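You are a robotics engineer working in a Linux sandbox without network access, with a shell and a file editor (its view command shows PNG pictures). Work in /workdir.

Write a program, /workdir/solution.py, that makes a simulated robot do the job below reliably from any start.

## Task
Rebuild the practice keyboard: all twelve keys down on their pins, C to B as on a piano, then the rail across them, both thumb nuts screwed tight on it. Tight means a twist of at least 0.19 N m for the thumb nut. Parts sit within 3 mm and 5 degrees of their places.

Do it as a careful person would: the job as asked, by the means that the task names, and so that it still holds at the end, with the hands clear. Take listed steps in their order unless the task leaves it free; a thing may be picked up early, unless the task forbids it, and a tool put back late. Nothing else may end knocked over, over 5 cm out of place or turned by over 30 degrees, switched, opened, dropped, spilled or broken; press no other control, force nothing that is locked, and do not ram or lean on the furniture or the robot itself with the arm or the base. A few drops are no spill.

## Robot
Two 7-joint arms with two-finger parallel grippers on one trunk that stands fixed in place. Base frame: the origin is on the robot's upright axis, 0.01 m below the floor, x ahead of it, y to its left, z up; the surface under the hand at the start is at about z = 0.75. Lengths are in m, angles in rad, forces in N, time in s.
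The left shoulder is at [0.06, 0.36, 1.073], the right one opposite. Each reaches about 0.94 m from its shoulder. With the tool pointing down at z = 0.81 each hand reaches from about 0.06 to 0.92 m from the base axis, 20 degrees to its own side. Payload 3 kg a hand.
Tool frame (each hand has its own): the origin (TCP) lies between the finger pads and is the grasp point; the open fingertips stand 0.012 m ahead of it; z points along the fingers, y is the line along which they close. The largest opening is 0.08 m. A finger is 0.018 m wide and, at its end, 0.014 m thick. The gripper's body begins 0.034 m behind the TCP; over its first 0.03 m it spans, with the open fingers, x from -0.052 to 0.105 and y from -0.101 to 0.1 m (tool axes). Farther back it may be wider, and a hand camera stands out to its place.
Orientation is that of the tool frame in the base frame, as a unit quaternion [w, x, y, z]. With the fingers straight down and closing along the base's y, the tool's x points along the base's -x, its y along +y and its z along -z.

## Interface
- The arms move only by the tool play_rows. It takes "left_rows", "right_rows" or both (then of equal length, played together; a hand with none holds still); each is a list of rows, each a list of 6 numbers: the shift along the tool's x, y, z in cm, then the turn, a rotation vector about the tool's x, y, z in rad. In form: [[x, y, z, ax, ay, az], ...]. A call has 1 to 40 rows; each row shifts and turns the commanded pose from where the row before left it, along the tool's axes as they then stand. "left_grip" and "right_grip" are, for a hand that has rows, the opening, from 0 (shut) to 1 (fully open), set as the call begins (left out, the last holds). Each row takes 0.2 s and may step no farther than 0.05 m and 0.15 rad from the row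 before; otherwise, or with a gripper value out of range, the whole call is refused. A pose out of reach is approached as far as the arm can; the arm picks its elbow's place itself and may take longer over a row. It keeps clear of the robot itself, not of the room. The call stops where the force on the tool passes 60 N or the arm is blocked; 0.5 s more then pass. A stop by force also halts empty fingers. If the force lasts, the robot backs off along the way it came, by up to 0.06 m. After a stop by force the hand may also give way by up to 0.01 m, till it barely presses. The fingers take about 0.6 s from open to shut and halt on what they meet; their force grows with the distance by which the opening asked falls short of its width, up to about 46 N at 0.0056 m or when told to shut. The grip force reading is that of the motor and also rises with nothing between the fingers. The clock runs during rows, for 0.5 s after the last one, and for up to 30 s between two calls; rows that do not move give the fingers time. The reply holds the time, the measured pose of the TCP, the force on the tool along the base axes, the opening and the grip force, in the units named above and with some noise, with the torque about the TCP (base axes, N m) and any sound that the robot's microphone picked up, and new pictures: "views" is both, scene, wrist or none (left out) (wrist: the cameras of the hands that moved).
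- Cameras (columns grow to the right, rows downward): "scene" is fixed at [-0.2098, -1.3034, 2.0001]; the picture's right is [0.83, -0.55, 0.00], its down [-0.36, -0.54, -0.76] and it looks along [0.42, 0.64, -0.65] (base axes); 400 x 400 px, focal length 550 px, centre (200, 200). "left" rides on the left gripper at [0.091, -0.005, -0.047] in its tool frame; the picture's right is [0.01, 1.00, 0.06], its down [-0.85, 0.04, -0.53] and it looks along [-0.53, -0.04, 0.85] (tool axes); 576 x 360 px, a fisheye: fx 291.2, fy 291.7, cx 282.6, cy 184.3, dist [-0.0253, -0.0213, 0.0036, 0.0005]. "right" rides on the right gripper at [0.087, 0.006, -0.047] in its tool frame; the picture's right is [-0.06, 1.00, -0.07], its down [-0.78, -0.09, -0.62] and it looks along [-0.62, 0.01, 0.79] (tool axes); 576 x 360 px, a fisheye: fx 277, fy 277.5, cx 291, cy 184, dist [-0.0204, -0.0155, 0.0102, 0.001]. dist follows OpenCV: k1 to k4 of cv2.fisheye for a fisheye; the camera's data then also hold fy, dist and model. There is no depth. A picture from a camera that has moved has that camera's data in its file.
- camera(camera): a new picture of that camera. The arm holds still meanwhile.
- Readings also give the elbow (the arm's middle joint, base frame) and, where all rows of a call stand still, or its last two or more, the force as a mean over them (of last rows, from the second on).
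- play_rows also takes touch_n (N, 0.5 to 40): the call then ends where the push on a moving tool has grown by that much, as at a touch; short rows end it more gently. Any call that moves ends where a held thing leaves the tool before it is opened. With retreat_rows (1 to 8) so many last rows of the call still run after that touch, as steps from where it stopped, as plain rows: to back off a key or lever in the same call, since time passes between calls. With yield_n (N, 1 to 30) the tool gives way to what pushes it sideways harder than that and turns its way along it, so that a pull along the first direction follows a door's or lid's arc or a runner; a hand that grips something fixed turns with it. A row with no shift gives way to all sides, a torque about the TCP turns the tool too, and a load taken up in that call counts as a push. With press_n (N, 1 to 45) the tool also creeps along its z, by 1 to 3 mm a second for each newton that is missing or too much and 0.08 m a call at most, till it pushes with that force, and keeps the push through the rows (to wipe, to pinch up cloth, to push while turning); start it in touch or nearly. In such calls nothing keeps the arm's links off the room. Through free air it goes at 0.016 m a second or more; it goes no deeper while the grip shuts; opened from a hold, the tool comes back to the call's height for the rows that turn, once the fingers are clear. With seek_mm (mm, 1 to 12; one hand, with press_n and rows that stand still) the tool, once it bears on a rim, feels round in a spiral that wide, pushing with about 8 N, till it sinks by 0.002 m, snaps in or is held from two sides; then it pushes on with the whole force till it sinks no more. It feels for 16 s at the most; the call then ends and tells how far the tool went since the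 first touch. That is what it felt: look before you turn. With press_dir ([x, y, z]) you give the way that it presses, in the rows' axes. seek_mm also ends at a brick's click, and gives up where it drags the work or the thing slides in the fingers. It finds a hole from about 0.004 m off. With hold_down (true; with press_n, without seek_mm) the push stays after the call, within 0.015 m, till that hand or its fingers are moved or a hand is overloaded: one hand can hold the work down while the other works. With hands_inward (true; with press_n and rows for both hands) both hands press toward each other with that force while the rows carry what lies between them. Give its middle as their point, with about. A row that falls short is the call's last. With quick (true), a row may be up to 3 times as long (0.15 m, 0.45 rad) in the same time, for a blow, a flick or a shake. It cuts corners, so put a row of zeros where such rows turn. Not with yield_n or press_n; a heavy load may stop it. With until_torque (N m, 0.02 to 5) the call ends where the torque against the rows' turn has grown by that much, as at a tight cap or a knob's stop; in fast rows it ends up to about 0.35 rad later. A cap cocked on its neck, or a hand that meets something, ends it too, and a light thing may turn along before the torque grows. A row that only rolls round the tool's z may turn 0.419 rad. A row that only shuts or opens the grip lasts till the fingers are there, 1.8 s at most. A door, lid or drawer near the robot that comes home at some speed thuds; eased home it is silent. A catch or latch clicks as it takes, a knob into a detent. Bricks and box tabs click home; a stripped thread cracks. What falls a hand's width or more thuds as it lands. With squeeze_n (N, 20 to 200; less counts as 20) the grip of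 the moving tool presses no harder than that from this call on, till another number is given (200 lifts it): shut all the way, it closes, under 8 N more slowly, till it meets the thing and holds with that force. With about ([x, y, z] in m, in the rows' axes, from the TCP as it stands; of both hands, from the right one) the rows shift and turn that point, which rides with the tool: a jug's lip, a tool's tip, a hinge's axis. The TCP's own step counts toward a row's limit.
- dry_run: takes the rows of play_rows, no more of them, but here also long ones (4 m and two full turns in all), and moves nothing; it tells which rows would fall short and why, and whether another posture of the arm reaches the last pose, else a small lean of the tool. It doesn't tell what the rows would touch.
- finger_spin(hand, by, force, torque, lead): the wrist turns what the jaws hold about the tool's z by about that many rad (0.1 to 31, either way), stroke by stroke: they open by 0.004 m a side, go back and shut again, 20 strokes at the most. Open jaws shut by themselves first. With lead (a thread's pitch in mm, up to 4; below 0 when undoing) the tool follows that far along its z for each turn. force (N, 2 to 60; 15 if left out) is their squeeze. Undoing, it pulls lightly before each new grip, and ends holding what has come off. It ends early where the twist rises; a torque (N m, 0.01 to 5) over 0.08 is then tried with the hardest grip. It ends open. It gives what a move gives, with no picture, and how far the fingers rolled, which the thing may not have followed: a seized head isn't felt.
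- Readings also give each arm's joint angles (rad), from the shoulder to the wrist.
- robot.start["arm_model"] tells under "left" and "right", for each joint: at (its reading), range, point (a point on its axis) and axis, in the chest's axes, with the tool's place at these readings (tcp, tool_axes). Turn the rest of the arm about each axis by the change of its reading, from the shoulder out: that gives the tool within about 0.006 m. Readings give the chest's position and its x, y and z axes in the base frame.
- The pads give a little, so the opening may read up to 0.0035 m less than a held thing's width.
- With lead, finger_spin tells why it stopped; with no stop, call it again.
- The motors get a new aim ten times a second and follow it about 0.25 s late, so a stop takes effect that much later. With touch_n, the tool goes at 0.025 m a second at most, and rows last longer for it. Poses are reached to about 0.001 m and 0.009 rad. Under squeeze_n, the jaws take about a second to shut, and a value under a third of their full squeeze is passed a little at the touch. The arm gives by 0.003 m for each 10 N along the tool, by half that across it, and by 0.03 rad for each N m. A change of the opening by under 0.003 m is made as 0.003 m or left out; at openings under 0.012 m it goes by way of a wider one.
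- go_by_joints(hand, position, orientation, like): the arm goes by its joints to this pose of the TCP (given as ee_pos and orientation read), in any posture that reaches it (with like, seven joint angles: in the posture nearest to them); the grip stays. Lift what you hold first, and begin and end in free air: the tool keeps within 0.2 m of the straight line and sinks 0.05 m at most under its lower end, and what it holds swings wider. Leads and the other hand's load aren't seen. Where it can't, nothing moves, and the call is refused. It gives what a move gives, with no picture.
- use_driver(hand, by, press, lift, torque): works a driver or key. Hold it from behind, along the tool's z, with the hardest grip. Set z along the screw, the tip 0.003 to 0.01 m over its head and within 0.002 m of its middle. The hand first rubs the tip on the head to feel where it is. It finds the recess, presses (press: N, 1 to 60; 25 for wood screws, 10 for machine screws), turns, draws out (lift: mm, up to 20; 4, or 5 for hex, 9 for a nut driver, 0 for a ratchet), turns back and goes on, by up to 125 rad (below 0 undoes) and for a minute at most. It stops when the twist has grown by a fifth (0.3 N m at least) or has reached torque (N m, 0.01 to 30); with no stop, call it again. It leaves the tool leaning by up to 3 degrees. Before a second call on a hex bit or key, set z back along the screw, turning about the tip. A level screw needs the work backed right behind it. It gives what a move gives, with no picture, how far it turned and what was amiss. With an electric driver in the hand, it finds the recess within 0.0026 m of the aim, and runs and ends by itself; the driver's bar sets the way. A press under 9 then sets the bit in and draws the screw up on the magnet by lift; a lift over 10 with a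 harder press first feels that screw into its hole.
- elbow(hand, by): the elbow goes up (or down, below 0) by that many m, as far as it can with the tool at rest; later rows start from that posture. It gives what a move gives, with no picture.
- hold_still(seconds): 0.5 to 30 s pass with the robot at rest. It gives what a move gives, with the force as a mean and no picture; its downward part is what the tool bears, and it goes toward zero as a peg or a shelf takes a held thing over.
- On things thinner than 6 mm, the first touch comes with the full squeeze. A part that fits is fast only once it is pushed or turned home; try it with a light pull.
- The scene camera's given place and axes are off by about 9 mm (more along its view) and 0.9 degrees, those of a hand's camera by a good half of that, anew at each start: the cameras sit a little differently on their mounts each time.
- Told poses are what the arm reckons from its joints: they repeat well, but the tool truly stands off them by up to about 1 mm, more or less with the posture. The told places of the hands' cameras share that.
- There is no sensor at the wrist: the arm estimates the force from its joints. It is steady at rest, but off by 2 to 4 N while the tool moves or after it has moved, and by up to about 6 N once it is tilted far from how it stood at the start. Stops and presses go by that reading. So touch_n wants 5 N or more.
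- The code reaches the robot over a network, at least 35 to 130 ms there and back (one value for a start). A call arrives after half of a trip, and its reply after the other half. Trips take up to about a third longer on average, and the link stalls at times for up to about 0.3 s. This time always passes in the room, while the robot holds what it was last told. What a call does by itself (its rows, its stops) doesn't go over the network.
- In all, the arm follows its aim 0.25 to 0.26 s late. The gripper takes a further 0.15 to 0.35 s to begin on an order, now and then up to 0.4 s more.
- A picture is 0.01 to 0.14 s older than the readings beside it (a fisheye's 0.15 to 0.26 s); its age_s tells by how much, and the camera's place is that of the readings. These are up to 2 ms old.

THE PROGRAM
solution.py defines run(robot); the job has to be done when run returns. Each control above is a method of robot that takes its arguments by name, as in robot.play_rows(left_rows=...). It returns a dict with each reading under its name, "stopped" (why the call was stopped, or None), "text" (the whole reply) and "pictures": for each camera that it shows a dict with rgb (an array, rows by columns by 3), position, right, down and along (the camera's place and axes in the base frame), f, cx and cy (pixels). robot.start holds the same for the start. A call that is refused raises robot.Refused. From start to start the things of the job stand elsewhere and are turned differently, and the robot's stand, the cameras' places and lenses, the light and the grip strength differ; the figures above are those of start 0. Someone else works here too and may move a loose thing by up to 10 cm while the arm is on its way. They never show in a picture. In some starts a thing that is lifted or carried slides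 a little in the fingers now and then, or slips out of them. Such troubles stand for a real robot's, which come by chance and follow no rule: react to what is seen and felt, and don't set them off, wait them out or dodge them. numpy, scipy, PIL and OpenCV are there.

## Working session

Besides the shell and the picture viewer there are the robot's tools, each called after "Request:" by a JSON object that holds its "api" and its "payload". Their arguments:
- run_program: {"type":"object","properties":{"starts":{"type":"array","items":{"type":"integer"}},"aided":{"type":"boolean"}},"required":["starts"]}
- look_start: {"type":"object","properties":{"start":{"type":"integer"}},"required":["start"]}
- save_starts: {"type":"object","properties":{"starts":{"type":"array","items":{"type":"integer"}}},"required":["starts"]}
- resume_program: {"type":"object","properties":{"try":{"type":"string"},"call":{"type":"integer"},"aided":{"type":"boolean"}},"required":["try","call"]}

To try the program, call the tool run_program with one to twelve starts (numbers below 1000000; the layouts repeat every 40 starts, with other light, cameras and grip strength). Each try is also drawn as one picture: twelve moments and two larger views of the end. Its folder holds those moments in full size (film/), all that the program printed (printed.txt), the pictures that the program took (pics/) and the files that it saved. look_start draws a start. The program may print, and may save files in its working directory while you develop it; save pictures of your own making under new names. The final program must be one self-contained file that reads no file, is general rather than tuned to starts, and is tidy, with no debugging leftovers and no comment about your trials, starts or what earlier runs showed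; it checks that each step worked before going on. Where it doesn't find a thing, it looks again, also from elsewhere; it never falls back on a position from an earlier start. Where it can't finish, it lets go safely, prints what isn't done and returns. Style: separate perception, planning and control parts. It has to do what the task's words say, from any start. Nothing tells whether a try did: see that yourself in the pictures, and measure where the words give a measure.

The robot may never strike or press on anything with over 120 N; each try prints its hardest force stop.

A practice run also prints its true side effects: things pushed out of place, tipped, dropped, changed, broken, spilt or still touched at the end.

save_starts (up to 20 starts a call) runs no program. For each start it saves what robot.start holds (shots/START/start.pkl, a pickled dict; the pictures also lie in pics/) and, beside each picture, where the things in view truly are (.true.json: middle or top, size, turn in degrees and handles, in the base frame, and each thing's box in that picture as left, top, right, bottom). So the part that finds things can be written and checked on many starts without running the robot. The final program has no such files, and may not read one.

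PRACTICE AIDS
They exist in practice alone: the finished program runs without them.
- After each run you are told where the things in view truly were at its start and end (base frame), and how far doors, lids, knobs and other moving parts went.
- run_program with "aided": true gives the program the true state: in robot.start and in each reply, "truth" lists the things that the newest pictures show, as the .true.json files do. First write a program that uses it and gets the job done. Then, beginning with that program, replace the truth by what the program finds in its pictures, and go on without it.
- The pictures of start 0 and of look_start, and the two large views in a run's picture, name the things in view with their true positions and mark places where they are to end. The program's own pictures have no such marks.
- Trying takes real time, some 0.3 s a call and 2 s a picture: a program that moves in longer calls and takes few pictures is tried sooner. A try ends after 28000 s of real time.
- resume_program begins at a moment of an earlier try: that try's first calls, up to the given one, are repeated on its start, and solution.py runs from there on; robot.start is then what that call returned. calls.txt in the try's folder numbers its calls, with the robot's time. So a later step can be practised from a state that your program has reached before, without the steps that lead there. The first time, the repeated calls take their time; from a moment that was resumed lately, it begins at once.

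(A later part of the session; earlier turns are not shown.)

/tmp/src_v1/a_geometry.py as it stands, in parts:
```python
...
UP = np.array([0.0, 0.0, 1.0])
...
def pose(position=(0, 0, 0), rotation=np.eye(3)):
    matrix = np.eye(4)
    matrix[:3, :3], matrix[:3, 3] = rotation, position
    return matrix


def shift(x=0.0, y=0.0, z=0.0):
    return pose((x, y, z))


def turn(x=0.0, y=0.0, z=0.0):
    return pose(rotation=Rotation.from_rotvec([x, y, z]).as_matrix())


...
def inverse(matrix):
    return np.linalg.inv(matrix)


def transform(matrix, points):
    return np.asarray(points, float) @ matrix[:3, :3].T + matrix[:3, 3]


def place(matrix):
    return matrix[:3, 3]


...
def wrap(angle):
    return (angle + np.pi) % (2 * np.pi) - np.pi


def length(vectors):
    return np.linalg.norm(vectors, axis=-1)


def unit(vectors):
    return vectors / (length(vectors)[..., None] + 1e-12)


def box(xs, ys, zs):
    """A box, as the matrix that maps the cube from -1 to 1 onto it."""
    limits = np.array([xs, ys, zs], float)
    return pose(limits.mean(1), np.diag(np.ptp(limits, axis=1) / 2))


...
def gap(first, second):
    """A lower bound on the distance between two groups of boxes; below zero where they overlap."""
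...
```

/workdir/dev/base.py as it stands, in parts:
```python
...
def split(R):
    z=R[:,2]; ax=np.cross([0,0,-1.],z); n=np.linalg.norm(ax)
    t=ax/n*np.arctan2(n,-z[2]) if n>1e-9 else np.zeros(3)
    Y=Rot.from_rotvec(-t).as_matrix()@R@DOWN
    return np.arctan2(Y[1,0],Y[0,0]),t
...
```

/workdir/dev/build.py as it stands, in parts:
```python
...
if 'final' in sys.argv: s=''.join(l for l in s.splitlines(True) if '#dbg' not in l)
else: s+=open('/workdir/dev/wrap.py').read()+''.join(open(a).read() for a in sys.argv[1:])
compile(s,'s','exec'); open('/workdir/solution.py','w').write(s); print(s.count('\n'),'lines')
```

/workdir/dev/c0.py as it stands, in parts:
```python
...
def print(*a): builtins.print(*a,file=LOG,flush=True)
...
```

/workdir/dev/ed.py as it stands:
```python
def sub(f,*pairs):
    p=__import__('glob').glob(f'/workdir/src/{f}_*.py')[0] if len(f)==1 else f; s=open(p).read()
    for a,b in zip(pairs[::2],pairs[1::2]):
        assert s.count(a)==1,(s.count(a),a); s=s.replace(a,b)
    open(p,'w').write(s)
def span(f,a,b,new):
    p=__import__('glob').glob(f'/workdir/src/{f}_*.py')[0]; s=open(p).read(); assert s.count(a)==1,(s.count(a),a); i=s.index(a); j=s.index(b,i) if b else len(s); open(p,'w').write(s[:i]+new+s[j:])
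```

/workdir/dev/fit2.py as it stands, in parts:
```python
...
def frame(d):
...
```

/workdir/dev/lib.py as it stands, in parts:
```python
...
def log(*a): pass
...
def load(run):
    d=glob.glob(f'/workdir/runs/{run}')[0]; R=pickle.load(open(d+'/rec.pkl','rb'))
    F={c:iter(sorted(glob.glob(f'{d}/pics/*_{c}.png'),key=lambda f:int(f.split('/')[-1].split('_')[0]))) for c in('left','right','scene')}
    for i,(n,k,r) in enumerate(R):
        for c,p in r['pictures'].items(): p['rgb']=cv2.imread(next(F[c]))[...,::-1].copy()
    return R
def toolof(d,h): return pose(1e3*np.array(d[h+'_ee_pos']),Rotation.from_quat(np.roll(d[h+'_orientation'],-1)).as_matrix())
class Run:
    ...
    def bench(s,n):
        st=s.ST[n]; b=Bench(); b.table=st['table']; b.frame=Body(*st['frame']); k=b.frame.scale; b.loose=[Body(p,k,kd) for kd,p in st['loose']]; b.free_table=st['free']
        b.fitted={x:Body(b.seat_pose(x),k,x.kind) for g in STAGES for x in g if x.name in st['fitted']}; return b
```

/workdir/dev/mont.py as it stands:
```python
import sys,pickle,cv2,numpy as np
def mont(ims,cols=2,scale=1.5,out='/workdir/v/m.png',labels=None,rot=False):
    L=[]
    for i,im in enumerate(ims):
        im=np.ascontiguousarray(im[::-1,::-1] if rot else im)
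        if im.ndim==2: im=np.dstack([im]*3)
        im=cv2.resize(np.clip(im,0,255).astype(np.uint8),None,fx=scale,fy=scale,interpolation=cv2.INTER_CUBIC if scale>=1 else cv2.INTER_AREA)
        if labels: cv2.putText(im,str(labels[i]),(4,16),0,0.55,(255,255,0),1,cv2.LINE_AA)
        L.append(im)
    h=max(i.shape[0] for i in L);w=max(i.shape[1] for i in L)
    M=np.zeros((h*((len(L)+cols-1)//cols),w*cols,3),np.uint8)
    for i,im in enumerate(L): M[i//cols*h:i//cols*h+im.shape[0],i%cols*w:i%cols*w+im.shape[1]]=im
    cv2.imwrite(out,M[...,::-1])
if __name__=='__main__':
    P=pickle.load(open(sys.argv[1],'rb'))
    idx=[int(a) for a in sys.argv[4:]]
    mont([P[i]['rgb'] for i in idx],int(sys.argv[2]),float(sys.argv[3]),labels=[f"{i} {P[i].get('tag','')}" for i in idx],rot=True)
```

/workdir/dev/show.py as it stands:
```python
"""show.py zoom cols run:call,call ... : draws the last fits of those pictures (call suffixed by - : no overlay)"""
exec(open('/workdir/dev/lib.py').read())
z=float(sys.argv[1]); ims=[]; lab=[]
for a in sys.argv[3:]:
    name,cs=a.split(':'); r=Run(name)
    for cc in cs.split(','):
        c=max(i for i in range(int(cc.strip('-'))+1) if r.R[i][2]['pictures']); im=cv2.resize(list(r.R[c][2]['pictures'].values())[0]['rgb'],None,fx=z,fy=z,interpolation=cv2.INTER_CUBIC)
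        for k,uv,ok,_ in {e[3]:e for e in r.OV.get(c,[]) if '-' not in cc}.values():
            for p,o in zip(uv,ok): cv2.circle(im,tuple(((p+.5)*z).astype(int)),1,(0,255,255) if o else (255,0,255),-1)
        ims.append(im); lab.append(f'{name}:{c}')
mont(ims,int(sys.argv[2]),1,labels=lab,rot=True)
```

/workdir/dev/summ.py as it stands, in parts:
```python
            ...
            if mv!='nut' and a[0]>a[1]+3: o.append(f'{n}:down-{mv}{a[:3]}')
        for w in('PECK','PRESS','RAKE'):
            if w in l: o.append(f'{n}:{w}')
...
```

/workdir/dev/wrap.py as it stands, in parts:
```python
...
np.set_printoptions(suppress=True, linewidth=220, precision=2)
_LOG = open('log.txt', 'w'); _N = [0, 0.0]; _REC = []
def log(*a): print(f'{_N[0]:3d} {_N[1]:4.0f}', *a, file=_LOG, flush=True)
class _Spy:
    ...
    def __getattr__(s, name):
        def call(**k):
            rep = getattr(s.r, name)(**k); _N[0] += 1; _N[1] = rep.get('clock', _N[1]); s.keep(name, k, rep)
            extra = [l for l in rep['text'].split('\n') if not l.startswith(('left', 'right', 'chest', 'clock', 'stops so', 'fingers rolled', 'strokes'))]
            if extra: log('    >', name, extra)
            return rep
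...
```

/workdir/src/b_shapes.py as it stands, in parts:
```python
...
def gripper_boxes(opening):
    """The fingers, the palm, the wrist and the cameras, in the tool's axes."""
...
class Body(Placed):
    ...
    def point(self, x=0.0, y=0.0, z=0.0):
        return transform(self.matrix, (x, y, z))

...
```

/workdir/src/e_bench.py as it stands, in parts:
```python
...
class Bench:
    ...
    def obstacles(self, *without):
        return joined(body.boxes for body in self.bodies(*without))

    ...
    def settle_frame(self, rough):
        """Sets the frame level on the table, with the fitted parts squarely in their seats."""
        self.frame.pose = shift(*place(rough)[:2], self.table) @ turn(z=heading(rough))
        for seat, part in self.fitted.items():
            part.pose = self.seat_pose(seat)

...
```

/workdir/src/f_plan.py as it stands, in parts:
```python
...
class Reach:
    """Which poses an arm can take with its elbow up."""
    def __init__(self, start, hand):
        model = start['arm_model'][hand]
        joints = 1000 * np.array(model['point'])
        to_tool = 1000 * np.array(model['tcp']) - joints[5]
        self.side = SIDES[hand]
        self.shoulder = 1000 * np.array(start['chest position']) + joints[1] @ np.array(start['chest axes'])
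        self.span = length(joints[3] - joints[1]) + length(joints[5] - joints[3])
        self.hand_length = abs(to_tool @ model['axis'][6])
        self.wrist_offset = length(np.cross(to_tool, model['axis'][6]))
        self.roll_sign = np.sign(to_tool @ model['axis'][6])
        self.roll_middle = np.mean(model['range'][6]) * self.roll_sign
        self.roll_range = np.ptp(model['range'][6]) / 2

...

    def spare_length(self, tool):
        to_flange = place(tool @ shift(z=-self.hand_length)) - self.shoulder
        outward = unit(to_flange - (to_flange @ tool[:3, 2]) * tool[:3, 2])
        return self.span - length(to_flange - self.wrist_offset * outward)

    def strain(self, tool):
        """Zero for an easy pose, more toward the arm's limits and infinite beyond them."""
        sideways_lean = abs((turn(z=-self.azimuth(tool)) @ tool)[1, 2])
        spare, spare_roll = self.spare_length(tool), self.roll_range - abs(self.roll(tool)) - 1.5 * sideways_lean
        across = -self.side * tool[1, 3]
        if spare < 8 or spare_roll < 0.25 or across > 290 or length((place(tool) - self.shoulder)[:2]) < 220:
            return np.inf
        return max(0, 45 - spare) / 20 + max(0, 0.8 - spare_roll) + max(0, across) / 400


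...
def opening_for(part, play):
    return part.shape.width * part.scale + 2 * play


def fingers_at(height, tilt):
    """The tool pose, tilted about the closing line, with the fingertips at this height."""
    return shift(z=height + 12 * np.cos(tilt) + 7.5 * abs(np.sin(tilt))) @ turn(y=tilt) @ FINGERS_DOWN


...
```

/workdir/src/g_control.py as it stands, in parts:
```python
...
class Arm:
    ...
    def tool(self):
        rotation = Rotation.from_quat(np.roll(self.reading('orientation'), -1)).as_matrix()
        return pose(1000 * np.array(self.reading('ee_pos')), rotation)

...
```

```bash
cd /workdir && grep -l 'hardest press' runs/0*/log.txt; sed -i "s/'stops so', /'stops so', 'hardest press', /" dev/wrap.py; cat > /tmp/e.py <<'E'
exec(open('/workdir/dev/ed.py').read())
sub('/workdir/dev/wrap.py',"            if extra: log","            hp = [l for l in rep['text'].split('\\n') if l.startswith('hardest press')]\n            if hp and hp != _HP: _HP[:] = hp; log('ARMPRESS', hp)\n            if extra: log","_REC = []","_REC = []; _HP = []")
sub('/workdir/dev/summ.py',"('PECK','PRESS','RAKE')","('PECK',' PRESS','RAKE','ARMPRESS','heard')")
E
python /tmp/e.py; cat > /tmp/a.py <<'E'
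exec(open('/workdir/dev/lib.py').read())
R=pickle.load(open('/workdir/runs/020_start124/rec.pkl','rb'))
for i in list(range(350,360))+list(range(366,373))+list(range(464,470))+list(range(480,485)):
    n,k,r=R[i]; h='right'; T=toolof(r,h)
    print(i,n[:5],len(k.get('right_rows',[])),place(T),round(np.arccos(-T[2,2]),2),r['right_wrist_force'],np.array(r['right_joint angles']),r['right_elbow'][2],[v for q,v in r.items() if 'hardest' in q],(r['stopped'] or '')[:18])
E
python /tmp/a.py; ls runs/020_start124/film
```

```text
runs/020_start124/log.txt
350 play_ 0 [ 345.1 -556.8 1044.1] 0.0 [0.7, -0.8, 0.2] [-0.38 -0.62 -0.22  2.72 -0.14  1.03 -0.48] 1.3769 [] 
351 elbow 0 [ 345.2 -556.9 1044.1] 0.0 [1.0, -0.7, 0.3] [-0.38 -0.62 -0.22  2.72 -0.14  1.03 -0.48] 1.3769 [] 
352 play_ 29 [878.6 -51.8 864.6] 0.65 [-0.1, -1.9, -1.6] [ 0.33  1.13  0.03  1.06 -0.38  0.34 -2.67] 1.134 [] 
353 play_ 1 [878.3 -52.2 864.8] 0.65 [-0.4, -2.1, -1.6] [ 0.33  1.12  0.03  1.06 -0.38  0.34 -2.67] 1.1351 [] 
354 play_ 1 [878.3 -52.3 864.8] 0.65 [-0.5, -2.0, -1.6] [ 0.33  1.12  0.03  1.06 -0.38  0.34 -2.67] 1.1351 [] 
355 play_ 14 [876.2 -51.8 794.1] 0.65 [0.1, -1.3, 0.0] [ 0.34  1.29  0.02  0.94 -0.39  0.29 -2.66] 1.0811 [] 
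356 play_ 1 [876.3 -51.7 794.5] 0.65 [0.3, -1.3, 0.0] [ 0.34  1.29  0.02  0.94 -0.39  0.29 -2.66] 1.0811 [] 
357 play_ 1 [877.3 -50.6 796. ] 0.65 [0.0, -1.3, -0.7] [ 0.33  1.29  0.03  0.93 -0.39  0.29 -2.68] 1.08 [] 
358 play_ 6 [874.7 -45.9 788.8] 0.67 [-0.1, -1.6, -1.0] [ 0.35  1.31  0.02  0.92 -0.4   0.27 -2.63] 1.0741 ['46 N'] stopped in row 6 (
359 play_ 6 [875.  -46.3 865. ] 0.66 [0.6, -1.4, -0.8] [ 0.33  1.12  0.05  1.08 -0.42  0.31 -2.64] 1.1371 ['46 N'] 
366 play_ 3 [ 777.1 -137.3  987.5] 0.14 [0.3, -0.9, 0.5] [ 0.45  0.9  -0.34  0.92  0.33  1.48  0.47] 1.208 ['46 N'] 
367 play_ 1 [ 776.9 -137.4  987. ] 0.15 [-0.1, -1.0, 0.2] [ 0.45  0.9  -0.33  0.92  0.33  1.48  0.47] 1.208 ['46 N'] 
368 play_ 7 [ 861.9 -171.8  865.8] 0.35 [0.0, -0.6, 0.7] [ 0.43  1.   -0.29  1.19  0.35  0.64 -0.13] 1.1761 ['46 N'] 
369 play_ 1 [ 862.7 -172.5  865. ] 0.35 [0.1, -1.0, 1.1] [ 0.43  1.   -0.29  1.19  0.35  0.64 -0.13] 1.1749 ['46 N'] 
370 play_ 1 [ 862.7 -172.5  865.1] 0.35 [0.1, -1.0, 1.2] [ 0.43  1.   -0.29  1.19  0.35  0.64 -0.13] 1.1762 ['46 N'] 
371 play_ 15 [ 863.4 -171.7  789.5] 0.35 [0.3, -0.9, -0.1] [ 0.4   1.16 -0.26  1.1   0.35  0.56 -0.13] 1.127 ['46 N'] 
372 play_ 1 [ 863.3 -171.7  789.6] 0.35 [0.4, -0.9, -0.2] [ 0.4   1.16 -0.26  1.1   0.35  0.56 -0.13] 1.127 ['46 N'] 
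464 play_ 1 [876.7 -51.5 865.4] 0.65 [-0.1, -1.9, -1.3] [ 0.13  1.17  0.38  1.02 -0.88  0.44 -2.46] 1.1261 ['46 N'] 
465 play_ 1 [876.7 -51.5 865.4] 0.65 [-0.2, -1.8, -1.3] [ 0.13  1.17  0.38  1.02 -0.88  0.44 -2.46] 1.1261 ['46 N'] 
466 play_ 15 [876.  -49.9 796.4] 0.65 [0.4, -1.5, -0.3] [ 0.17  1.33  0.34  0.89 -0.89  0.39 -2.45] 1.072 ['46 N'] 
467 play_ 1 [875.9 -49.9 796.3] 0.65 [0.4, -1.6, -0.3] [ 0.17  1.33  0.34  0.89 -0.89  0.39 -2.45] 1.072 ['46 N'] 
468 play_ 6 [876.9 -50.  786.5] 0.65 [0.7, -1.3, 0.4] [ 0.17  1.37  0.34  0.85 -0.88  0.38 -2.46] 1.0611 ['46 N'] stopped in row 4 (
469 play_ 6 [876.7 -49.7 863.6] 0.65 [0.2, -1.6, 0.2] [ 0.13  1.17  0.37  1.02 -0.87  0.43 -2.46] 1.1248 ['46 N'] 
480 play_ 1 [876.1 -50.2 864.4] 0.65 [0.4, -1.7, 0.0] [ 0.14  1.17  0.36  1.02 -0.84  0.43 -2.48] 1.126 ['46 N'] 
481 play_ 14 [877.  -50.3 794.6] 0.65 [0.4, -2.1, -0.4] [ 0.18  1.34  0.32  0.88 -0.85  0.38 -2.48] 1.0701 ['46 N'] 
482 play_ 1 [877.  -50.4 794.7] 0.65 [0.4, -2.2, -0.4] [ 0.18  1.34  0.32  0.88 -0.85  0.38 -2.48] 1.0701 ['46 N'] 
483 play_ 6 [880.6 -49.7 788.8] 0.67 [0.2, -1.0, -1.0] [ 0.19  1.37  0.32  0.83 -0.84  0.37 -2.48] 1.0579 ['76 N'] stopped in row 6 (
484 play_ 6 [879.3 -49.8 863. ] 0.66 [0.2, -2.3, -1.6] [ 0.15  1.18  0.34  1.   -0.84  0.41 -2.47] 1.1221 ['76 N'] 
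00_0s.png
01_39s.png
02_62s.png
03_112s.png
04_166s.png
05_238s.png
06_294s.png
07_406s.png
08_583s.png
09_822s.png
10_948s.png
11_1080s.png
```

```bash
cd /workdir && cat > /tmp/a.py <<'E'
exec(open('/workdir/dev/lib.py').read())
r=Run('020_start124'); R=r.R; m=R[0][2]['arm_model']['right']
def fk(q):
    T=shift(*1e3*np.array(R[0][2]['chest position'])); o=[]
    for p,a,q0,qq in zip(1e3*np.array(m['point']),np.array(m['axis']),m['at'],q):
        o.append((transform(T,p),T[:3,:3]@a)); T=T@shift(*p)@turn(*a*(qq-q0))@shift(*-p)
    return o,transform(T,1e3*np.array(m['tcp']))
for i,j in((358,356),(468,467),(483,482)):
    b=r.bench(j); o,t=fk(R[i][2]['right_joint angles']); F=inverse(b.frame.pose); T=toolof(R[i][2],'right')
    print(i,'wrist',transform(F,o[5][0]),'ax6',F[:3,:3]@o[5][1],'ax5',F[:3,:3]@o[4][1],'flange',transform(F,o[6][0]),'tcp',transform(F,t),place(F@T),[round(gap((T@gripper_boxes(32))[k:k+1],b.obstacles(*b.loose))) for k in range(6,11)],R[i][2]['stopped'][:90])
E
python /tmp/a.py; python dev/show.py 1.2 2 020_start124:356-,363-
```

```text
358 wrist [163.99   8.23 158.56] ax6 [-0.85 -0.44 -0.29] ax5 [-0.18  0.77 -0.61] flange [112.99 131.68 121.83] tcp [108.53 193.1   43.05] [108.66 193.4   44.  ] [14, 18, 44, 9, 39] stopped in row 6 (right hand): the arm was blocked (forearm on something outside); the com
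468 wrist [179.89  19.95 163.66] ax6 [-0.74 -0.55 -0.38] ax5 [-0.29  0.78 -0.56] flange [116.42 135.38 120.81] tcp [112.01 196.28  41.61] [111.73 195.92  41.7 ] [14, 18, 42, 12, 40] stopped in row 4 (right hand): the arm was blocked (forearm on something outside); the com
483 wrist [178.25  19.37 164.37] ax6 [-0.76 -0.53 -0.38] ax5 [-0.28  0.79 -0.55] flange [116.77 136.5  123.27] tcp [112.75 198.18  44.66] [112.35 198.04  44.  ] [17, 21, 42, 13, 42] stopped in row 6 (right hand): the arm was blocked (forearm on something outside); the com
```

View /workdir/runs/020_start124/film/11_1080s.png

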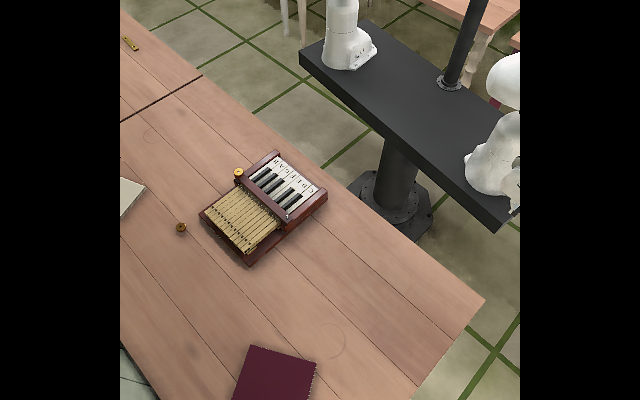

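```bash
cd /workdir && cat > /tmp/e.py <<'E'
exec(open('/workdir/dev/ed.py').read())
sub('f',"        self.span = length(joints[3] - joints[1]) + length(joints[5] - joints[3])\n",
'''        self.upper_arm, self.forearm = length(joints[3] - joints[1]), length(joints[5] - joints[3])
        self.forearm_crook = np.arccos(unit(joints[5] - joints[3]) @ model['axis'][4])
''')
span('f','    def spare_length(self','    def strain','''    def wrist(self, tool, approach):
        """Where the wrist is when the arm comes from this direction."""
        axis = tool[:3, 2]
        return place(tool) - self.hand_length * axis - self.wrist_offset * unit(approach - (approach @ axis) * axis)

    def stretch(self, tool):
        """The line from the shoulder to the wrist."""
        return self.wrist(tool, place(tool @ shift(z=-self.hand_length)) - self.shoulder) - self.shoulder

    def spare_length(self, tool):
        return self.upper_arm + self.forearm - length(self.stretch(tool))

    def wrist_boxes(self, tool):
        """The wrist's housing, which hangs low when the fingers point outward."""
        line = self.stretch(tool)
        bend = (line @ line + self.forearm ** 2 - self.upper_arm ** 2) / (2 * self.forearm * length(line))
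        dip = np.arccos(min(bend, 1)) + self.forearm_crook - np.arcsin(unit(line)[2])
        forearm = np.cos(dip) * unit(line * (1, 1, 0)) - np.sin(dip) * UP
        hinge = unit(np.cross(forearm, tool[:3, 2]))
        level = unit(np.cross(hinge, UP))
        housing = pose(self.wrist(tool, forearm), np.column_stack([level, hinge, np.cross(level, hinge)]))
        return housing @ np.array([box((-x, x), (-58, 130), (-z, z)) for x, z in ((25, 56), (42, 50), (56, 37))])

''')
E
python /tmp/e.py; cat > /tmp/a.py <<'E'
exec(open('/workdir/dev/lib.py').read())
r=Run('020_start124'); R=Reach(r.R[0][2],'right'); print(R.forearm_crook,Reach(r.R[0][2],'left').forearm_crook, np.array(r.R[0][2]['arm_model']['left']['axis'])[3:])
for i,j in((358,356),(468,467)):
    T=toolof(r.R[i][2],'right'); b=r.bench(j); print(gap(R.wrist_boxes(T),b.obstacles()), place(inverse(b.frame.pose)@R.wrist_boxes(T)[0]))
for n,dx,dy in ((356,0,0), (70,0,0),(356,-30,0),(356,0,-30)):
    n=min(k for k in r.ST if k>=n); b=r.bench(n); b.settle_frame(b.frame.pose@shift(dx,dy)); nut=max([p for p in b.loose if p.kind=='nut'],key=lambda p:p.pose[0,3]); ob=b.obstacles(*b.loose); res=[]
    for yaw,t,k,d in itertools.product((0,.1,.2,.3,.4,.5,.6),(.5,.54,.58,.65),(19,22),(8,)):
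        T=shift(*nut.point())@turn(z=yaw+np.pi)@shift(k*t)@fingers_at((16-d)*nut.scale,t); G=T@gripper_boxes(opening_for(nut,3))
        res.append((yaw,t,k,d,R.spare_length(T),R.strain(T),gap(G,ob),gap(R.wrist_boxes(T),ob)))
    res=np.array(res); res=res[res[:,4]>4]; print(n,dx,dy); print(res[np.argsort(-res[:,6:].min(1))][:4])
E
python /tmp/a.py
```

```text
0.21165682113798626 2.930063820364108 [[ 0.01  1.   -0.  ]
 [-0.87  0.01  0.49]
 [ 0.01  1.    0.  ]
 [-0.   -0.    1.  ]]
-3.189314915188586 [141.    -5.96 149.26]
-7.31951268603674 [140.    -3.14 148.68]
356 0 0
[[ 0.2   0.54 22.    8.    4.97   inf  7.62 10.21]
 [ 0.3   0.54 19.    8.    4.25   inf  0.93 15.27]
 [ 0.2   0.58 19.    8.    7.31   inf  6.4   0.76]
 [ 0.2   0.58 22.    8.    8.97  2.06  4.95  0.48]]
75 0 0
[[ 0.2   0.54 22.    8.    4.     inf 12.02 10.48]
 [ 0.3   0.54 22.    8.    4.86   inf  7.42 15.25]
 [ 0.3   0.58 19.    8.    7.18   inf  5.55  7.  ]
 [ 0.3   0.58 22.    8.    8.86  2.09  4.1   6.86]]
356 -30 0
[[ 0.2   0.54 22.    8.    4.97   inf  7.5   5.64]
 [ 0.3   0.54 19.    8.    4.25   inf  0.65 13.49]
 [ 0.3   0.54 22.    8.    5.82   inf -0.74 13.35]
 [ 0.3   0.58 19.    8.    8.14  2.12 -1.75  4.68]]
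356 0 -30
[[ 0.3   0.54 19.    8.    4.25   inf 14.8  14.77]
 [ 0.3   0.54 22.    8.    5.82   inf 13.81 14.65]
 [ 0.4   0.54 19.    8.    4.32   inf  9.8  21.76]
 [ 0.4   0.54 22.    8.    5.89   inf  9.8  21.82]]
```

```bash
cd /workdir && wc -l src/*.py && cat src/f_plan.py
```

```text
  119 src/a_geometry.py
  201 src/b_shapes.py
  188 src/c_views.py
  194 src/d_detect.py
  206 src/e_bench.py
  314 src/f_plan.py
  119 src/g_control.py
  374 src/h_job.py
 1715 total
# ======================================================================================
# Planning
# ======================================================================================

TRAVEL_HEIGHT = 120.0


def yaw_and_lean(tool):
    """Splits a tool's orientation into a turn about the vertical and a lean away from it."""
    axis = np.cross(-UP, tool[:3, 2])
    lean = unit(axis) * np.arctan2(length(axis), -tool[2, 2])
    return heading(turn(*-lean) @ tool @ FINGERS_DOWN), lean


class Reach:
    """Which poses an arm can take with its elbow up."""

    def __init__(self, start, hand):
        model = start['arm_model'][hand]
        joints = 1000 * np.array(model['point'])
        to_tool = 1000 * np.array(model['tcp']) - joints[5]
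        self.side = SIDES[hand]
        self.shoulder = 1000 * np.array(start['chest position']) + joints[1] @ np.array(start['chest axes'])
        self.upper_arm, self.forearm = length(joints[3] - joints[1]), length(joints[5] - joints[3])
        self.forearm_crook = np.arccos(unit(joints[5] - joints[3]) @ model['axis'][4])
        self.hand_length = abs(to_tool @ model['axis'][6])
        self.wrist_offset = length(np.cross(to_tool, model['axis'][6]))
        self.roll_sign = np.sign(to_tool @ model['axis'][6])
        self.roll_middle = np.mean(model['range'][6]) * self.roll_sign
        self.roll_range = np.ptp(model['range'][6]) / 2

    def azimuth(self, tool):
        x, y, _ = place(tool @ shift(z=-self.hand_length)) - self.shoulder
        return np.arctan2(y, x)

    def roll(self, tool):
        """How far the last joint stands from the middle of its range."""
        return wrap(self.azimuth(tool) - yaw_and_lean(tool)[0] - self.roll_middle)

    def unwrapped_yaw(self, tool):
        return self.azimuth(tool) - self.roll_middle - self.roll(tool)

    def wrist(self, tool, approach):
        """Where the wrist is when the arm comes from this direction."""
        axis = tool[:3, 2]
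        return place(tool) - self.hand_length * axis - self.wrist_offset * unit(approach - (approach @ axis) * axis)

    def stretch(self, tool):
        """The line from the shoulder to the wrist."""
        return self.wrist(tool, place(tool @ shift(z=-self.hand_length)) - self.shoulder) - self.shoulder

    def spare_length(self, tool):
        return self.upper_arm + self.forearm - length(self.stretch(tool))

    def wrist_boxes(self, tool):
        """The wrist's housing, which hangs low when the fingers point outward."""
        line = self.stretch(tool)
        bend = (line @ line + self.forearm ** 2 - self.upper_arm ** 2) / (2 * self.forearm * length(line))
        dip = np.arccos(min(bend, 1)) + self.forearm_crook - np.arcsin(unit(line)[2])
        forearm = np.cos(dip) * unit(line * (1, 1, 0)) - np.sin(dip) * UP
        hinge = unit(np.cross(forearm, tool[:3, 2]))
        level = unit(np.cross(hinge, UP))
        housing = pose(self.wrist(tool, forearm), np.column_stack([level, hinge, np.cross(level, hinge)]))
        return housing @ np.array([box((-x, x), (-58, 130), (-z, z)) for x, z in ((25, 56), (42, 50), (56, 37))])

    def strain(self, tool):
        """Zero for an easy pose, more toward the arm's limits and infinite beyond them."""
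        sideways_lean = abs((turn(z=-self.azimuth(tool)) @ tool)[1, 2])
        spare, spare_roll = self.spare_length(tool), self.roll_range - abs(self.roll(tool)) - 1.5 * sideways_lean
        across = -self.side * tool[1, 3]
        if spare < 8 or spare_roll < 0.25 or across > 290 or length((place(tool) - self.shoulder)[:2]) < 220:
            return np.inf
        return max(0, 45 - spare) / 20 + max(0, 0.8 - spare_roll) + max(0, across) / 400


@dataclass
class Move:
    """One part taken by one hand to its seat or, with no seat, to a better spot on the table."""
    hand: str
    part: Body
    grip: np.ndarray
    play: float
    goal: np.ndarray
    seat: Seat = None
    cost: float = 0.0


@dataclass
class Rake:
    """Shut fingers, set down behind a bar that lies too far away to be gripped, and drawn in."""
    hand: str
    part: Body
    start: np.ndarray
    end: np.ndarray
    cost: float


def opening_for(part, play):
    return part.shape.width * part.scale + 2 * play


def fingers_at(height, tilt):
    """The tool pose, tilted about the closing line, with the fingertips at this height."""
    return shift(z=height + 12 * np.cos(tilt) + 7.5 * abs(np.sin(tilt))) @ turn(y=tilt) @ FINGERS_DOWN


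def grips(part):
    """The tool poses, in a part's own axes, in which it can be held; the best come first."""
    if part.kind == 'nut':
        spots = [(0.0, turn(z=angle)) for angle in np.arange(32) * 13 * np.pi / 16]
        depths, tilts = {12.5: 0.0, 8.0: 1.0}, (0, -0.2, 0.2, -0.35, 0.35, -0.5, 0.5, -0.65, 0.65)
    elif part.kind == 'rail':
        spots = [(abs(x + 30) / 25, turn(z=angle) @ shift(x * part.scale))
                 for x in range(-100, 101, 10) for angle in (0, np.pi)]
        depths, tilts = {11.0: 0.0, 6.5: 1.5}, (0, -0.25, 0.25, -0.5, 0.5)
    else:
        front = -90 if part.kind == 'black' else -84
        spots = [(abs(y - 30) / 50 + 0.3 * (angle > 0), shift(y=y * part.scale) @ turn(z=angle))
                 for y in range(front, 115, 6) for angle in (-np.pi / 2, np.pi / 2)]
        depths, tilts = {12.5: 0.0, 10.0: 0.7, 7.0: 1.7}, (0, -0.2, 0.2, -0.4, 0.4)
    options = []
    for (spot_cost, spot), (depth, depth_cost), tilt in itertools.product(spots, depths.items(), tilts):
        short = 19 * tilt if part.kind == 'nut' else 0
        options.append((spot_cost + depth_cost * (1 + 5 * abs(tilt)) + 5 * abs(tilt),
                        spot @ shift(short) @ fingers_at((part.shape.height - depth) * part.scale, tilt)))
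    return sorted(options, key=lambda option: option[0])


class Planner:
    """Chooses which part goes next, by which hand and with which grip."""

    COSTLIEST_FITTING_GRIP = {'nut': 1.1, 'rail': 2.4, 'white': 2.6, 'black': 2.6}

    def __init__(self, bench, reaches):
        self.bench, self.reaches = bench, reaches
        self.known_grips = {}
        self.failed_grips = []

    def grips(self, part):
        if part.family not in self.known_grips:
            self.known_grips[part.family] = grips(part)
        return self.known_grips[part.family]

    def pickups(self, part, plays, obstacles, costliest=np.inf):
        """Yields the cost, hand, grip and finger play with which a part can be taken where it lies."""
        obstacles = obstacles[length(obstacles[:, :3, 3] - part.point()) < 400]
        for cost, grip in self.grips(part):
            if cost > costliest:
                return
            tool = part.pose @ grip
            if any(length(place(tool) - place(failed)) < 10 and tool[:3, 0] @ failed[:3, 0] > 0.9
                   for failed in self.failed_grips):
                continue
            for play in plays:
                if gap(tool @ gripper_boxes(opening_for(part, play)), obstacles) > min(0.75 * play, 3):
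                    for hand, reach in self.reaches.items():
                        if np.isfinite(reach.strain(tool)):
                            yield cost + reach.strain(tool) + 4 / play, hand, grip, play
                    break

    def release_height(self, part, grip, goal, seat):
        """How far above its seat a part has to be let go for the fingers to stay clear; None if too far."""
        obstacles = self.bench.obstacles(*self.bench.loose)
        hand = joined(goal @ grip @ gripper_boxes(opening_for(part, play)) for play in (-0.5, 4))
        lowest = None
        for height in np.arange(seat.highest_release * part.scale, -0.5, -1.0):
            if gap(shift(z=height) @ hand, obstacles) < 1.2:
                break
            lowest = height
        return lowest

    def seat_goals(self, part):
        """The open seats for a part, each with every pose in which it may sit there."""
        turns = {'nut': np.arange(8) * np.pi / 4, 'rail': (0, np.pi)}.get(part.kind, (0,))
        return [(seat, self.bench.seat_pose(seat) @ turn(z=angle))
                for seat in self.bench.open_seats() if seat.kind == part.kind for angle in turns]

    def fitting_move(self, part, plays, obstacles):
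        """The best way to take a part straight to its seat, if there is one."""
        best = None
        pickups = self.pickups(part, plays, obstacles, self.COSTLIEST_FITTING_GRIP[part.family])
        for tried, (pick_cost, hand, grip, play) in enumerate(pickups):
            if best and tried > 24:
                break
            for seat, goal in self.seat_goals(part):
                cost = pick_cost + 1.5 * self.reaches[hand].strain(goal @ grip)
                if part.kind == 'nut':
                    cost += 1 - unit(place(goal) - self.bench.frame.point()) @ (goal @ grip)[:3, 0]
                if cost < (best.cost if best else np.inf) and self.release_height(part, grip, goal, seat) is not None:
                    best = Move(hand, part, grip, play, goal, seat, cost)
        return best

    def free_spots(self, part):
        """Yields poses on bare table, with room for the fingers, where a part could be laid; nearest first."""
        bench = self.bench
        obstacles = bench.obstacles(part)
        frame = bench.frame.boxes[:1]
        ends = [(x, y, 0) for x in np.linspace(-1, 1, 7) for y in np.linspace(-1, 1, 7)]
        spots = bench.free_table[::3]
        for spot in spots[np.argsort(length(spots - part.point()[:2]) + 0.5 * abs(spots[:, 0] - 480))]:
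            for angle in (0, np.pi) if part.kind != 'rail' else (0, np.pi / 2):
                laid = part.moved_to(shift(*spot, bench.table) @ turn(z=heading(bench.frame.pose) + angle))
                covered = np.concatenate([transform(solid, ends) for solid in laid.boxes])[:, None, :2]
                if (gap(laid.boxes, frame) > 50 and gap(laid.boxes, obstacles) > 24
                        and length(covered - bench.free_table).min(1).max() < 13):
                    yield laid

    def relay_move(self, part, plays, useful):
        """A way to lay a part on a free spot that `useful` accepts, if there is one."""
        obstacles = self.bench.obstacles(part)
        pickups = sorted(itertools.islice(self.pickups(part, plays, obstacles), 40), key=lambda entry: entry[0])
        turns = {'nut': np.arange(8) * np.pi / 4, 'rail': (0, np.pi)}.get(part.kind, (0,))
        for laid in itertools.islice(self.free_spots(part), 0, 600 if pickups else 0, 3):
            for (cost, hand, grip, play), angle in itertools.product(pickups[:8], turns):
                goal = laid.pose @ turn(z=angle)
                if (self.reaches[hand].strain(goal @ grip) < 1
                        and gap(goal @ grip @ gripper_boxes(opening_for(part, 5)), obstacles) > 4):
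                    if useful(laid):
                        return Move(hand, part, grip, play, goal, None, cost)
                    break
        return None

    def straight_move(self, parts, plays):
        moves = [self.fitting_move(part, plays, self.bench.obstacles(part)) for part in parts]
        return min(filter(None, moves), key=lambda move: move.cost - (move.part.kind == 'black'), default=None)

    def two_step_move(self, parts, plays):
        """Lays a part where it can be taken to its seat from."""
        for part in parts:
            def easy_from(laid):
                onward = self.fitting_move(laid, (5,), self.bench.obstacles(part))
                return onward and self.reaches[onward.hand].strain(laid.pose @ onward.grip) < 0.6

            move = self.relay_move(part, plays, easy_from)
            if move:
                return move
        return None

    def clearing_move(self, parts, plays):
        """Lays aside another part that keeps the fingers from one of these."""
        for part, other in itertools.product(parts, self.bench.loose):
            if other is not part and gap(part.boxes, other.boxes) < 22:
                move = self.relay_move(other, plays, lambda laid: True)
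                if move:
                    return move
        return None

    def raking_move(self, parts, plays):
        """Swings one end of a bar to where it can be gripped."""
        rakes = []
        for part, (hand, reach), share, pull in itertools.product(
                [part for part in parts if part.kind != 'nut'], self.reaches.items(), (-0.8, -0.4, 0.4, 0.8), (40, 60, 80)):
            bar, obstacles = part.boxes[0], self.bench.obstacles(part)
            across, along = sorted(bar[:3, :2].T, key=length)
            outward = unit(across) * np.sign(across @ (place(bar) - reach.shoulder))
            lever = np.sign(share) * np.hypot(share, 1) * along
            pivot = shift(*place(bar) + share * along - lever)
            swing = turn(z=np.arctan2(pull * np.cross(outward, lever)[2], lever @ lever))
            swung = part.moved_to(pivot @ swing @ inverse(pivot) @ part.pose)
            onward = next(self.pickups(swung, plays, obstacles), None) if gap(swung.boxes, obstacles) > 15 else None
            behind = place(bar) + share * along + (length(across) + 17) * outward
            for tilt, skew in itertools.product((0.2, 0.35, 0.5, 0.65), (0, -0.3, 0.3) if onward else ()):
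                facing = turn(z=np.arctan2(-outward[1], -outward[0]) + skew)
                start = shift(*behind[:2], self.bench.table) @ facing @ fingers_at(3, tilt)
                path = [shift(*-way * outward) @ start for way in np.linspace(0, pull + 6, 4)]
                if np.isfinite(reach.strain(start)) and gap(joined(tool @ gripper_boxes(0) for tool in path), obstacles) > 4:
                    rakes.append(Rake(hand, part, start, path[-1], onward[0] + reach.strain(start) + 3 * tilt + abs(skew)))
        return min(rakes, key=lambda rake: rake.cost, default=None)

    def rescuing_move(self):
        """Fetches a nut from behind the frame while the keys are not yet in the hand's way."""
        bench = self.bench
        keys = [Body(bench.seat_pose(seat), bench.frame.scale, seat.kind) for seat in KEY_SEATS]
        keyboard = grown(joined(body.boxes for body in [bench.frame, *keys]), 2)
        return self.two_step_move([part for part in bench.loose
                                   if part.kind == 'nut' and not any(self.pickups(part, (3,), keyboard))], (3, 2))

    def spinning_grip(self, seat):
        """The hand, and its pose in the seat's axes, that can best turn a nut on its stud."""
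        def cost(choice):
            reach, tool = self.reaches[choice[0]], self.bench.seat_pose(seat) @ choice[1]
            outward = np.sign(seat.position[0]) * choice[1][0, 0]
            return reach.strain(tool) + reach.strain(tool @ turn(z=0.5)) - outward

        poses = [turn(z=angle) @ fingers_at(5.5, 0) for angle in np.arange(8) * np.pi / 4]
        return min(itertools.product(self.reaches, poses), key=cost)

    def refined(self, move):
        """The same move after a closer look at the part, or a like one; None if there is none any more."""
        part, obstacles = move.part, self.bench.obstacles(move.part)
        hand = part.pose @ move.grip @ gripper_boxes(opening_for(part, move.play))
        if gap(hand, obstacles) > min(0.6 * move.play, 2.5):
            return move
        other = self.best_move([part], (self.straight_move, self.two_step_move))
        return other if other and other.hand == move.hand else None

    def best_move(self, parts, strategies):
        for plays, strategy in itertools.product(((5, 3, 2), (1.2,)), strategies):
            move = strategy(parts, plays)
            if move:
                return move
        return None

    def next_move(self):
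        wanted = {seat.kind for seat in self.bench.open_seats()}
        parts = [part for part in self.bench.loose if part.kind in wanted]
        move = self.rescuing_move() or self.best_move(
            parts, (self.straight_move, self.two_step_move, self.clearing_move, self.raking_move))
        if not move and self.failed_grips:
            self.failed_grips.clear()
            return self.next_move()
        return move
```

```bash
cd /workdir && cat dev/t2.py dev/ed.py dev/build.py dev/lib.py dev/summ.py
```

```text
exec(open('/workdir/dev/lib.py').read())
def sim(st):
    start=pickle.load(open(f'shots/{st}/start.pkl','rb')); T=layout(st); b=Bench(); b.frame=T[0]; b.table=T[0].pose[2,3]; b.loose=T[1:]; b.map_free_table([])
    P=Planner(b,{h:Reach(start,h) for h in SIDES}); o=[]; t0=time.time()
    while b.open_seats() and len(o)<25:
        m=P.next_move()
        if not m: o.append('STUCK '+str([p.kind for p in b.loose])); break
        if isinstance(m,Rake):
            bar=m.part.boxes[0]; al=max(bar[:3,:2].T,key=length); sh=(place(m.start)-place(bar))@al/(al@al); way=place(m.start)-place(m.end); lever=np.sign(sh)*np.hypot(sh,1)*al; pv=shift(*place(bar)+sh*al-lever)
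            m.part.pose=pv@turn(z=np.arctan2((length(way)-6)*np.cross(unit(way),lever)[2],lever@lever))@inverse(pv)@m.part.pose; o.append(f'RAKE {m.hand} {sh:.1f} {length(way):.0f} t{np.arccos(-m.start[2,2]):.2f}'); continue
        tilt=np.arccos(-m.grip[2,2]); odd=m.cost>2.6 or not m.seat
        o.append(f"{m.part.kind[0]}{m.hand[0]}[{'RELAY ' if not m.seat else ''}u{m.grip[1,3]+m.grip[0,3]:.0f} z{m.grip[2,3]:.0f} t{tilt:.1f} p{m.play} c{m.cost:.1f}]" if odd else '')
        m.part.pose=m.goal
        if m.seat: b.loose.remove(m.part); b.fitted[m.seat]=m.part
    return f"{st} {' '.join(filter(None,o))} {time.time()-t0:.0f}s"
if __name__=='__main__':
    from multiprocessing import Pool
    for r in Pool(2).imap(sim,[int(a) for a in sys.argv[1:]] or range(40)): print(r,flush=True)
def sub(f,*pairs):
    p=__import__('glob').glob(f'/workdir/src/{f}_*.py')[0] if len(f)==1 else f; s=open(p).read()
    for a,b in zip(pairs[::2],pairs[1::2]):
        assert s.count(a)==1,(s.count(a),a); s=s.replace(a,b)
    open(p,'w').write(s)
def span(f,a,b,new):
    p=__import__('glob').glob(f'/workdir/src/{f}_*.py')[0]; s=open(p).read(); assert s.count(a)==1,(s.count(a),a); i=s.index(a); j=s.index(b,i) if b else len(s); open(p,'w').write(s[:i]+new+s[j:])
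import glob,sys
s=''.join(open(f).read() for f in sorted(glob.glob('/workdir/src/*.py')))
if 'final' in sys.argv: s=''.join(l for l in s.splitlines(True) if '#dbg' not in l)
else: s+=open('/workdir/dev/wrap.py').read()+''.join(open(a).read() for a in sys.argv[1:])
compile(s,'s','exec'); open('/workdir/solution.py','w').write(s); print(s.count('\n'),'lines')
import sys,glob,pickle,json,time
sys.path.insert(0,'/workdir/dev')
from mont import mont
def log(*a): pass
for _f in sorted(glob.glob('/workdir/src/*.py')): exec(compile(open(_f).read(),_f,'exec'))
np.set_printoptions(suppress=True,linewidth=200,precision=2)
def kind_of(n): return n[6].upper() if 'white' in n else 'black' if 'black' in n else 'rail' if 'rail' in n else 'nut' if 'nut' in n else 'frame'
def truth_bodies(T):
    f=T[0]; s=(sum(f['size'][:2])+T[1]['size'][1]+T[2]['size'][1]+T[13]['size'][0])/(.218+.289+.262+.216+.217); z=f['foot_top_z'][0]*1e3
    out=[]
    for t in T:
        k=kind_of(t['name']); off=(-HEAD_OFFSETS[k],16.2) if k in LETTERS else (0,-6.8) if k=='black' else (0,0)
        out.append(Body(shift(t['centre'][0]*1e3,t['centre'][1]*1e3,z)@turn(z=np.radians(t['yaw']))@shift(off[0]*s,off[1]*s),s,k))
    return out
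def layout(st): return truth_bodies(json.load(open(f'/workdir/shots/{st%40}/pics/000_scene.true.json'))['things'])
def draw(traces,view=None,z=2):
    view=view or traces[0].view
    im=cv2.resize(view.image,None,fx=z,fy=z,interpolation=cv2.INTER_CUBIC).clip(0,255).astype(np.uint8)
    for t in traces:
        if t.view is not view or not len(t.points): continue
        for a,ok in zip(view.project(transform(t.body.matrix,t.points)),t.confirmed()):
            cv2.circle(im,tuple(((a+.5)*z).astype(int)),1,(0,255,255) if ok else (255,0,255),-1)
    return im
def load(run):
    d=glob.glob(f'/workdir/runs/{run}')[0]; R=pickle.load(open(d+'/rec.pkl','rb'))
    F={c:iter(sorted(glob.glob(f'{d}/pics/*_{c}.png'),key=lambda f:int(f.split('/')[-1].split('_')[0]))) for c in('left','right','scene')}
    for i,(n,k,r) in enumerate(R):
        for c,p in r['pictures'].items(): p['rgb']=cv2.imread(next(F[c]))[...,::-1].copy()
    return R
def toolof(d,h): return pose(1e3*np.array(d[h+'_ee_pos']),Rotation.from_quat(np.roll(d[h+'_orientation'],-1)).as_matrix())
class Run:
    def __init__(s,run):
        s.R=load(run); f=glob.glob(f'/workdir/runs/{run}/ov.pkl'); s.OV,s.ST=pickle.load(open(f[0],'rb')) if f else ({},{})
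        s.M={h:Placed(m) for h,m in s.ST[max(s.ST)]['mounts'].items()} if s.ST else {h:Placed() for h in SIDES}
    def view(s,n):
        d=s.R[n][2]; (h,p),=d['pictures'].items(); v=View(p,s.M[h],toolof(d,h),1e3*d[h+'_opening']); v.n=n; v.hand=h; v.tool=toolof(d,h); return v
    def bench(s,n):
        st=s.ST[n]; b=Bench(); b.table=st['table']; b.frame=Body(*st['frame']); k=b.frame.scale; b.loose=[Body(p,k,kd) for kd,p in st['loose']]; b.free_table=st['free']
        b.fitted={x:Body(b.seat_pose(x),k,x.kind) for g in STAGES for x in g if x.name in st['fitted']}; return b
import sys,glob,re,numpy as np
np.set_printoptions(suppress=True,linewidth=200,precision=2)
num=lambda s:[float(x) for x in re.findall(r'-?\d+\.?\d*',s)]
for d in sorted(sum((glob.glob(f'/workdir/runs/{a}*') for a in sys.argv[1:]),[])):
    try: L=open(d+'/log.txt').read().split('\n')
    except Exception: continue
    H=[];S=[];held=[];o=[];mv=''
    for l in L:
        n=l.split()[0] if l.strip() else ''
        if ' MOVE ' in l: mv=l.split()[4]; o+= [f'{n}:relay-{mv}'] if ' None ' in l else []
        if ' height ' in l:
            a=np.array(num(l[l.index('['):])).reshape(-1,2)
            if len(a)==0: o.append(f'{n}:noheight-{mv}')
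            elif 'nut' not in l: s,h=max(map(tuple,a)); H.append(h); S.append(s)
        if ' held [' in l: held.append(max(num(l[l.index('['):l.index(']')])))
        if '  frame [' in l:
            a=num(l[l.index('['):])
            if np.hypot(a[4],a[5])>2.2 or a[0]<.6 or a[2]<.4: o.append(f'{n}:frame{a[0],a[2],a[4],a[5]}')
        if '  down ' in l:
            a=num(l[l.index('down'):])
            if mv!='nut' and a[0]>a[1]+3: o.append(f'{n}:down-{mv}{a[:3]}')
        for w in('PECK',' PRESS','RAKE','ARMPRESS','heard'):
            if w in l: o.append(f'{n}:{w}')
        if 'SETBACK' in l: o.append(f'{n}:!'+l[-22:])
        if 'snug' in l: a=num(l[l.index('['):]); o.append(f'{n}:snug{len(a)}{a[-5:]}')
        if 'Error' in l: o.append(l)
    print(d.split('/')[-1],f'h {min(H,default=0):.1f}..{max(H,default=0):.1f} s{min(S,default=0):.2f} held{min(held,default=0):.2f}',' '.join(o).replace(', ',','))
```

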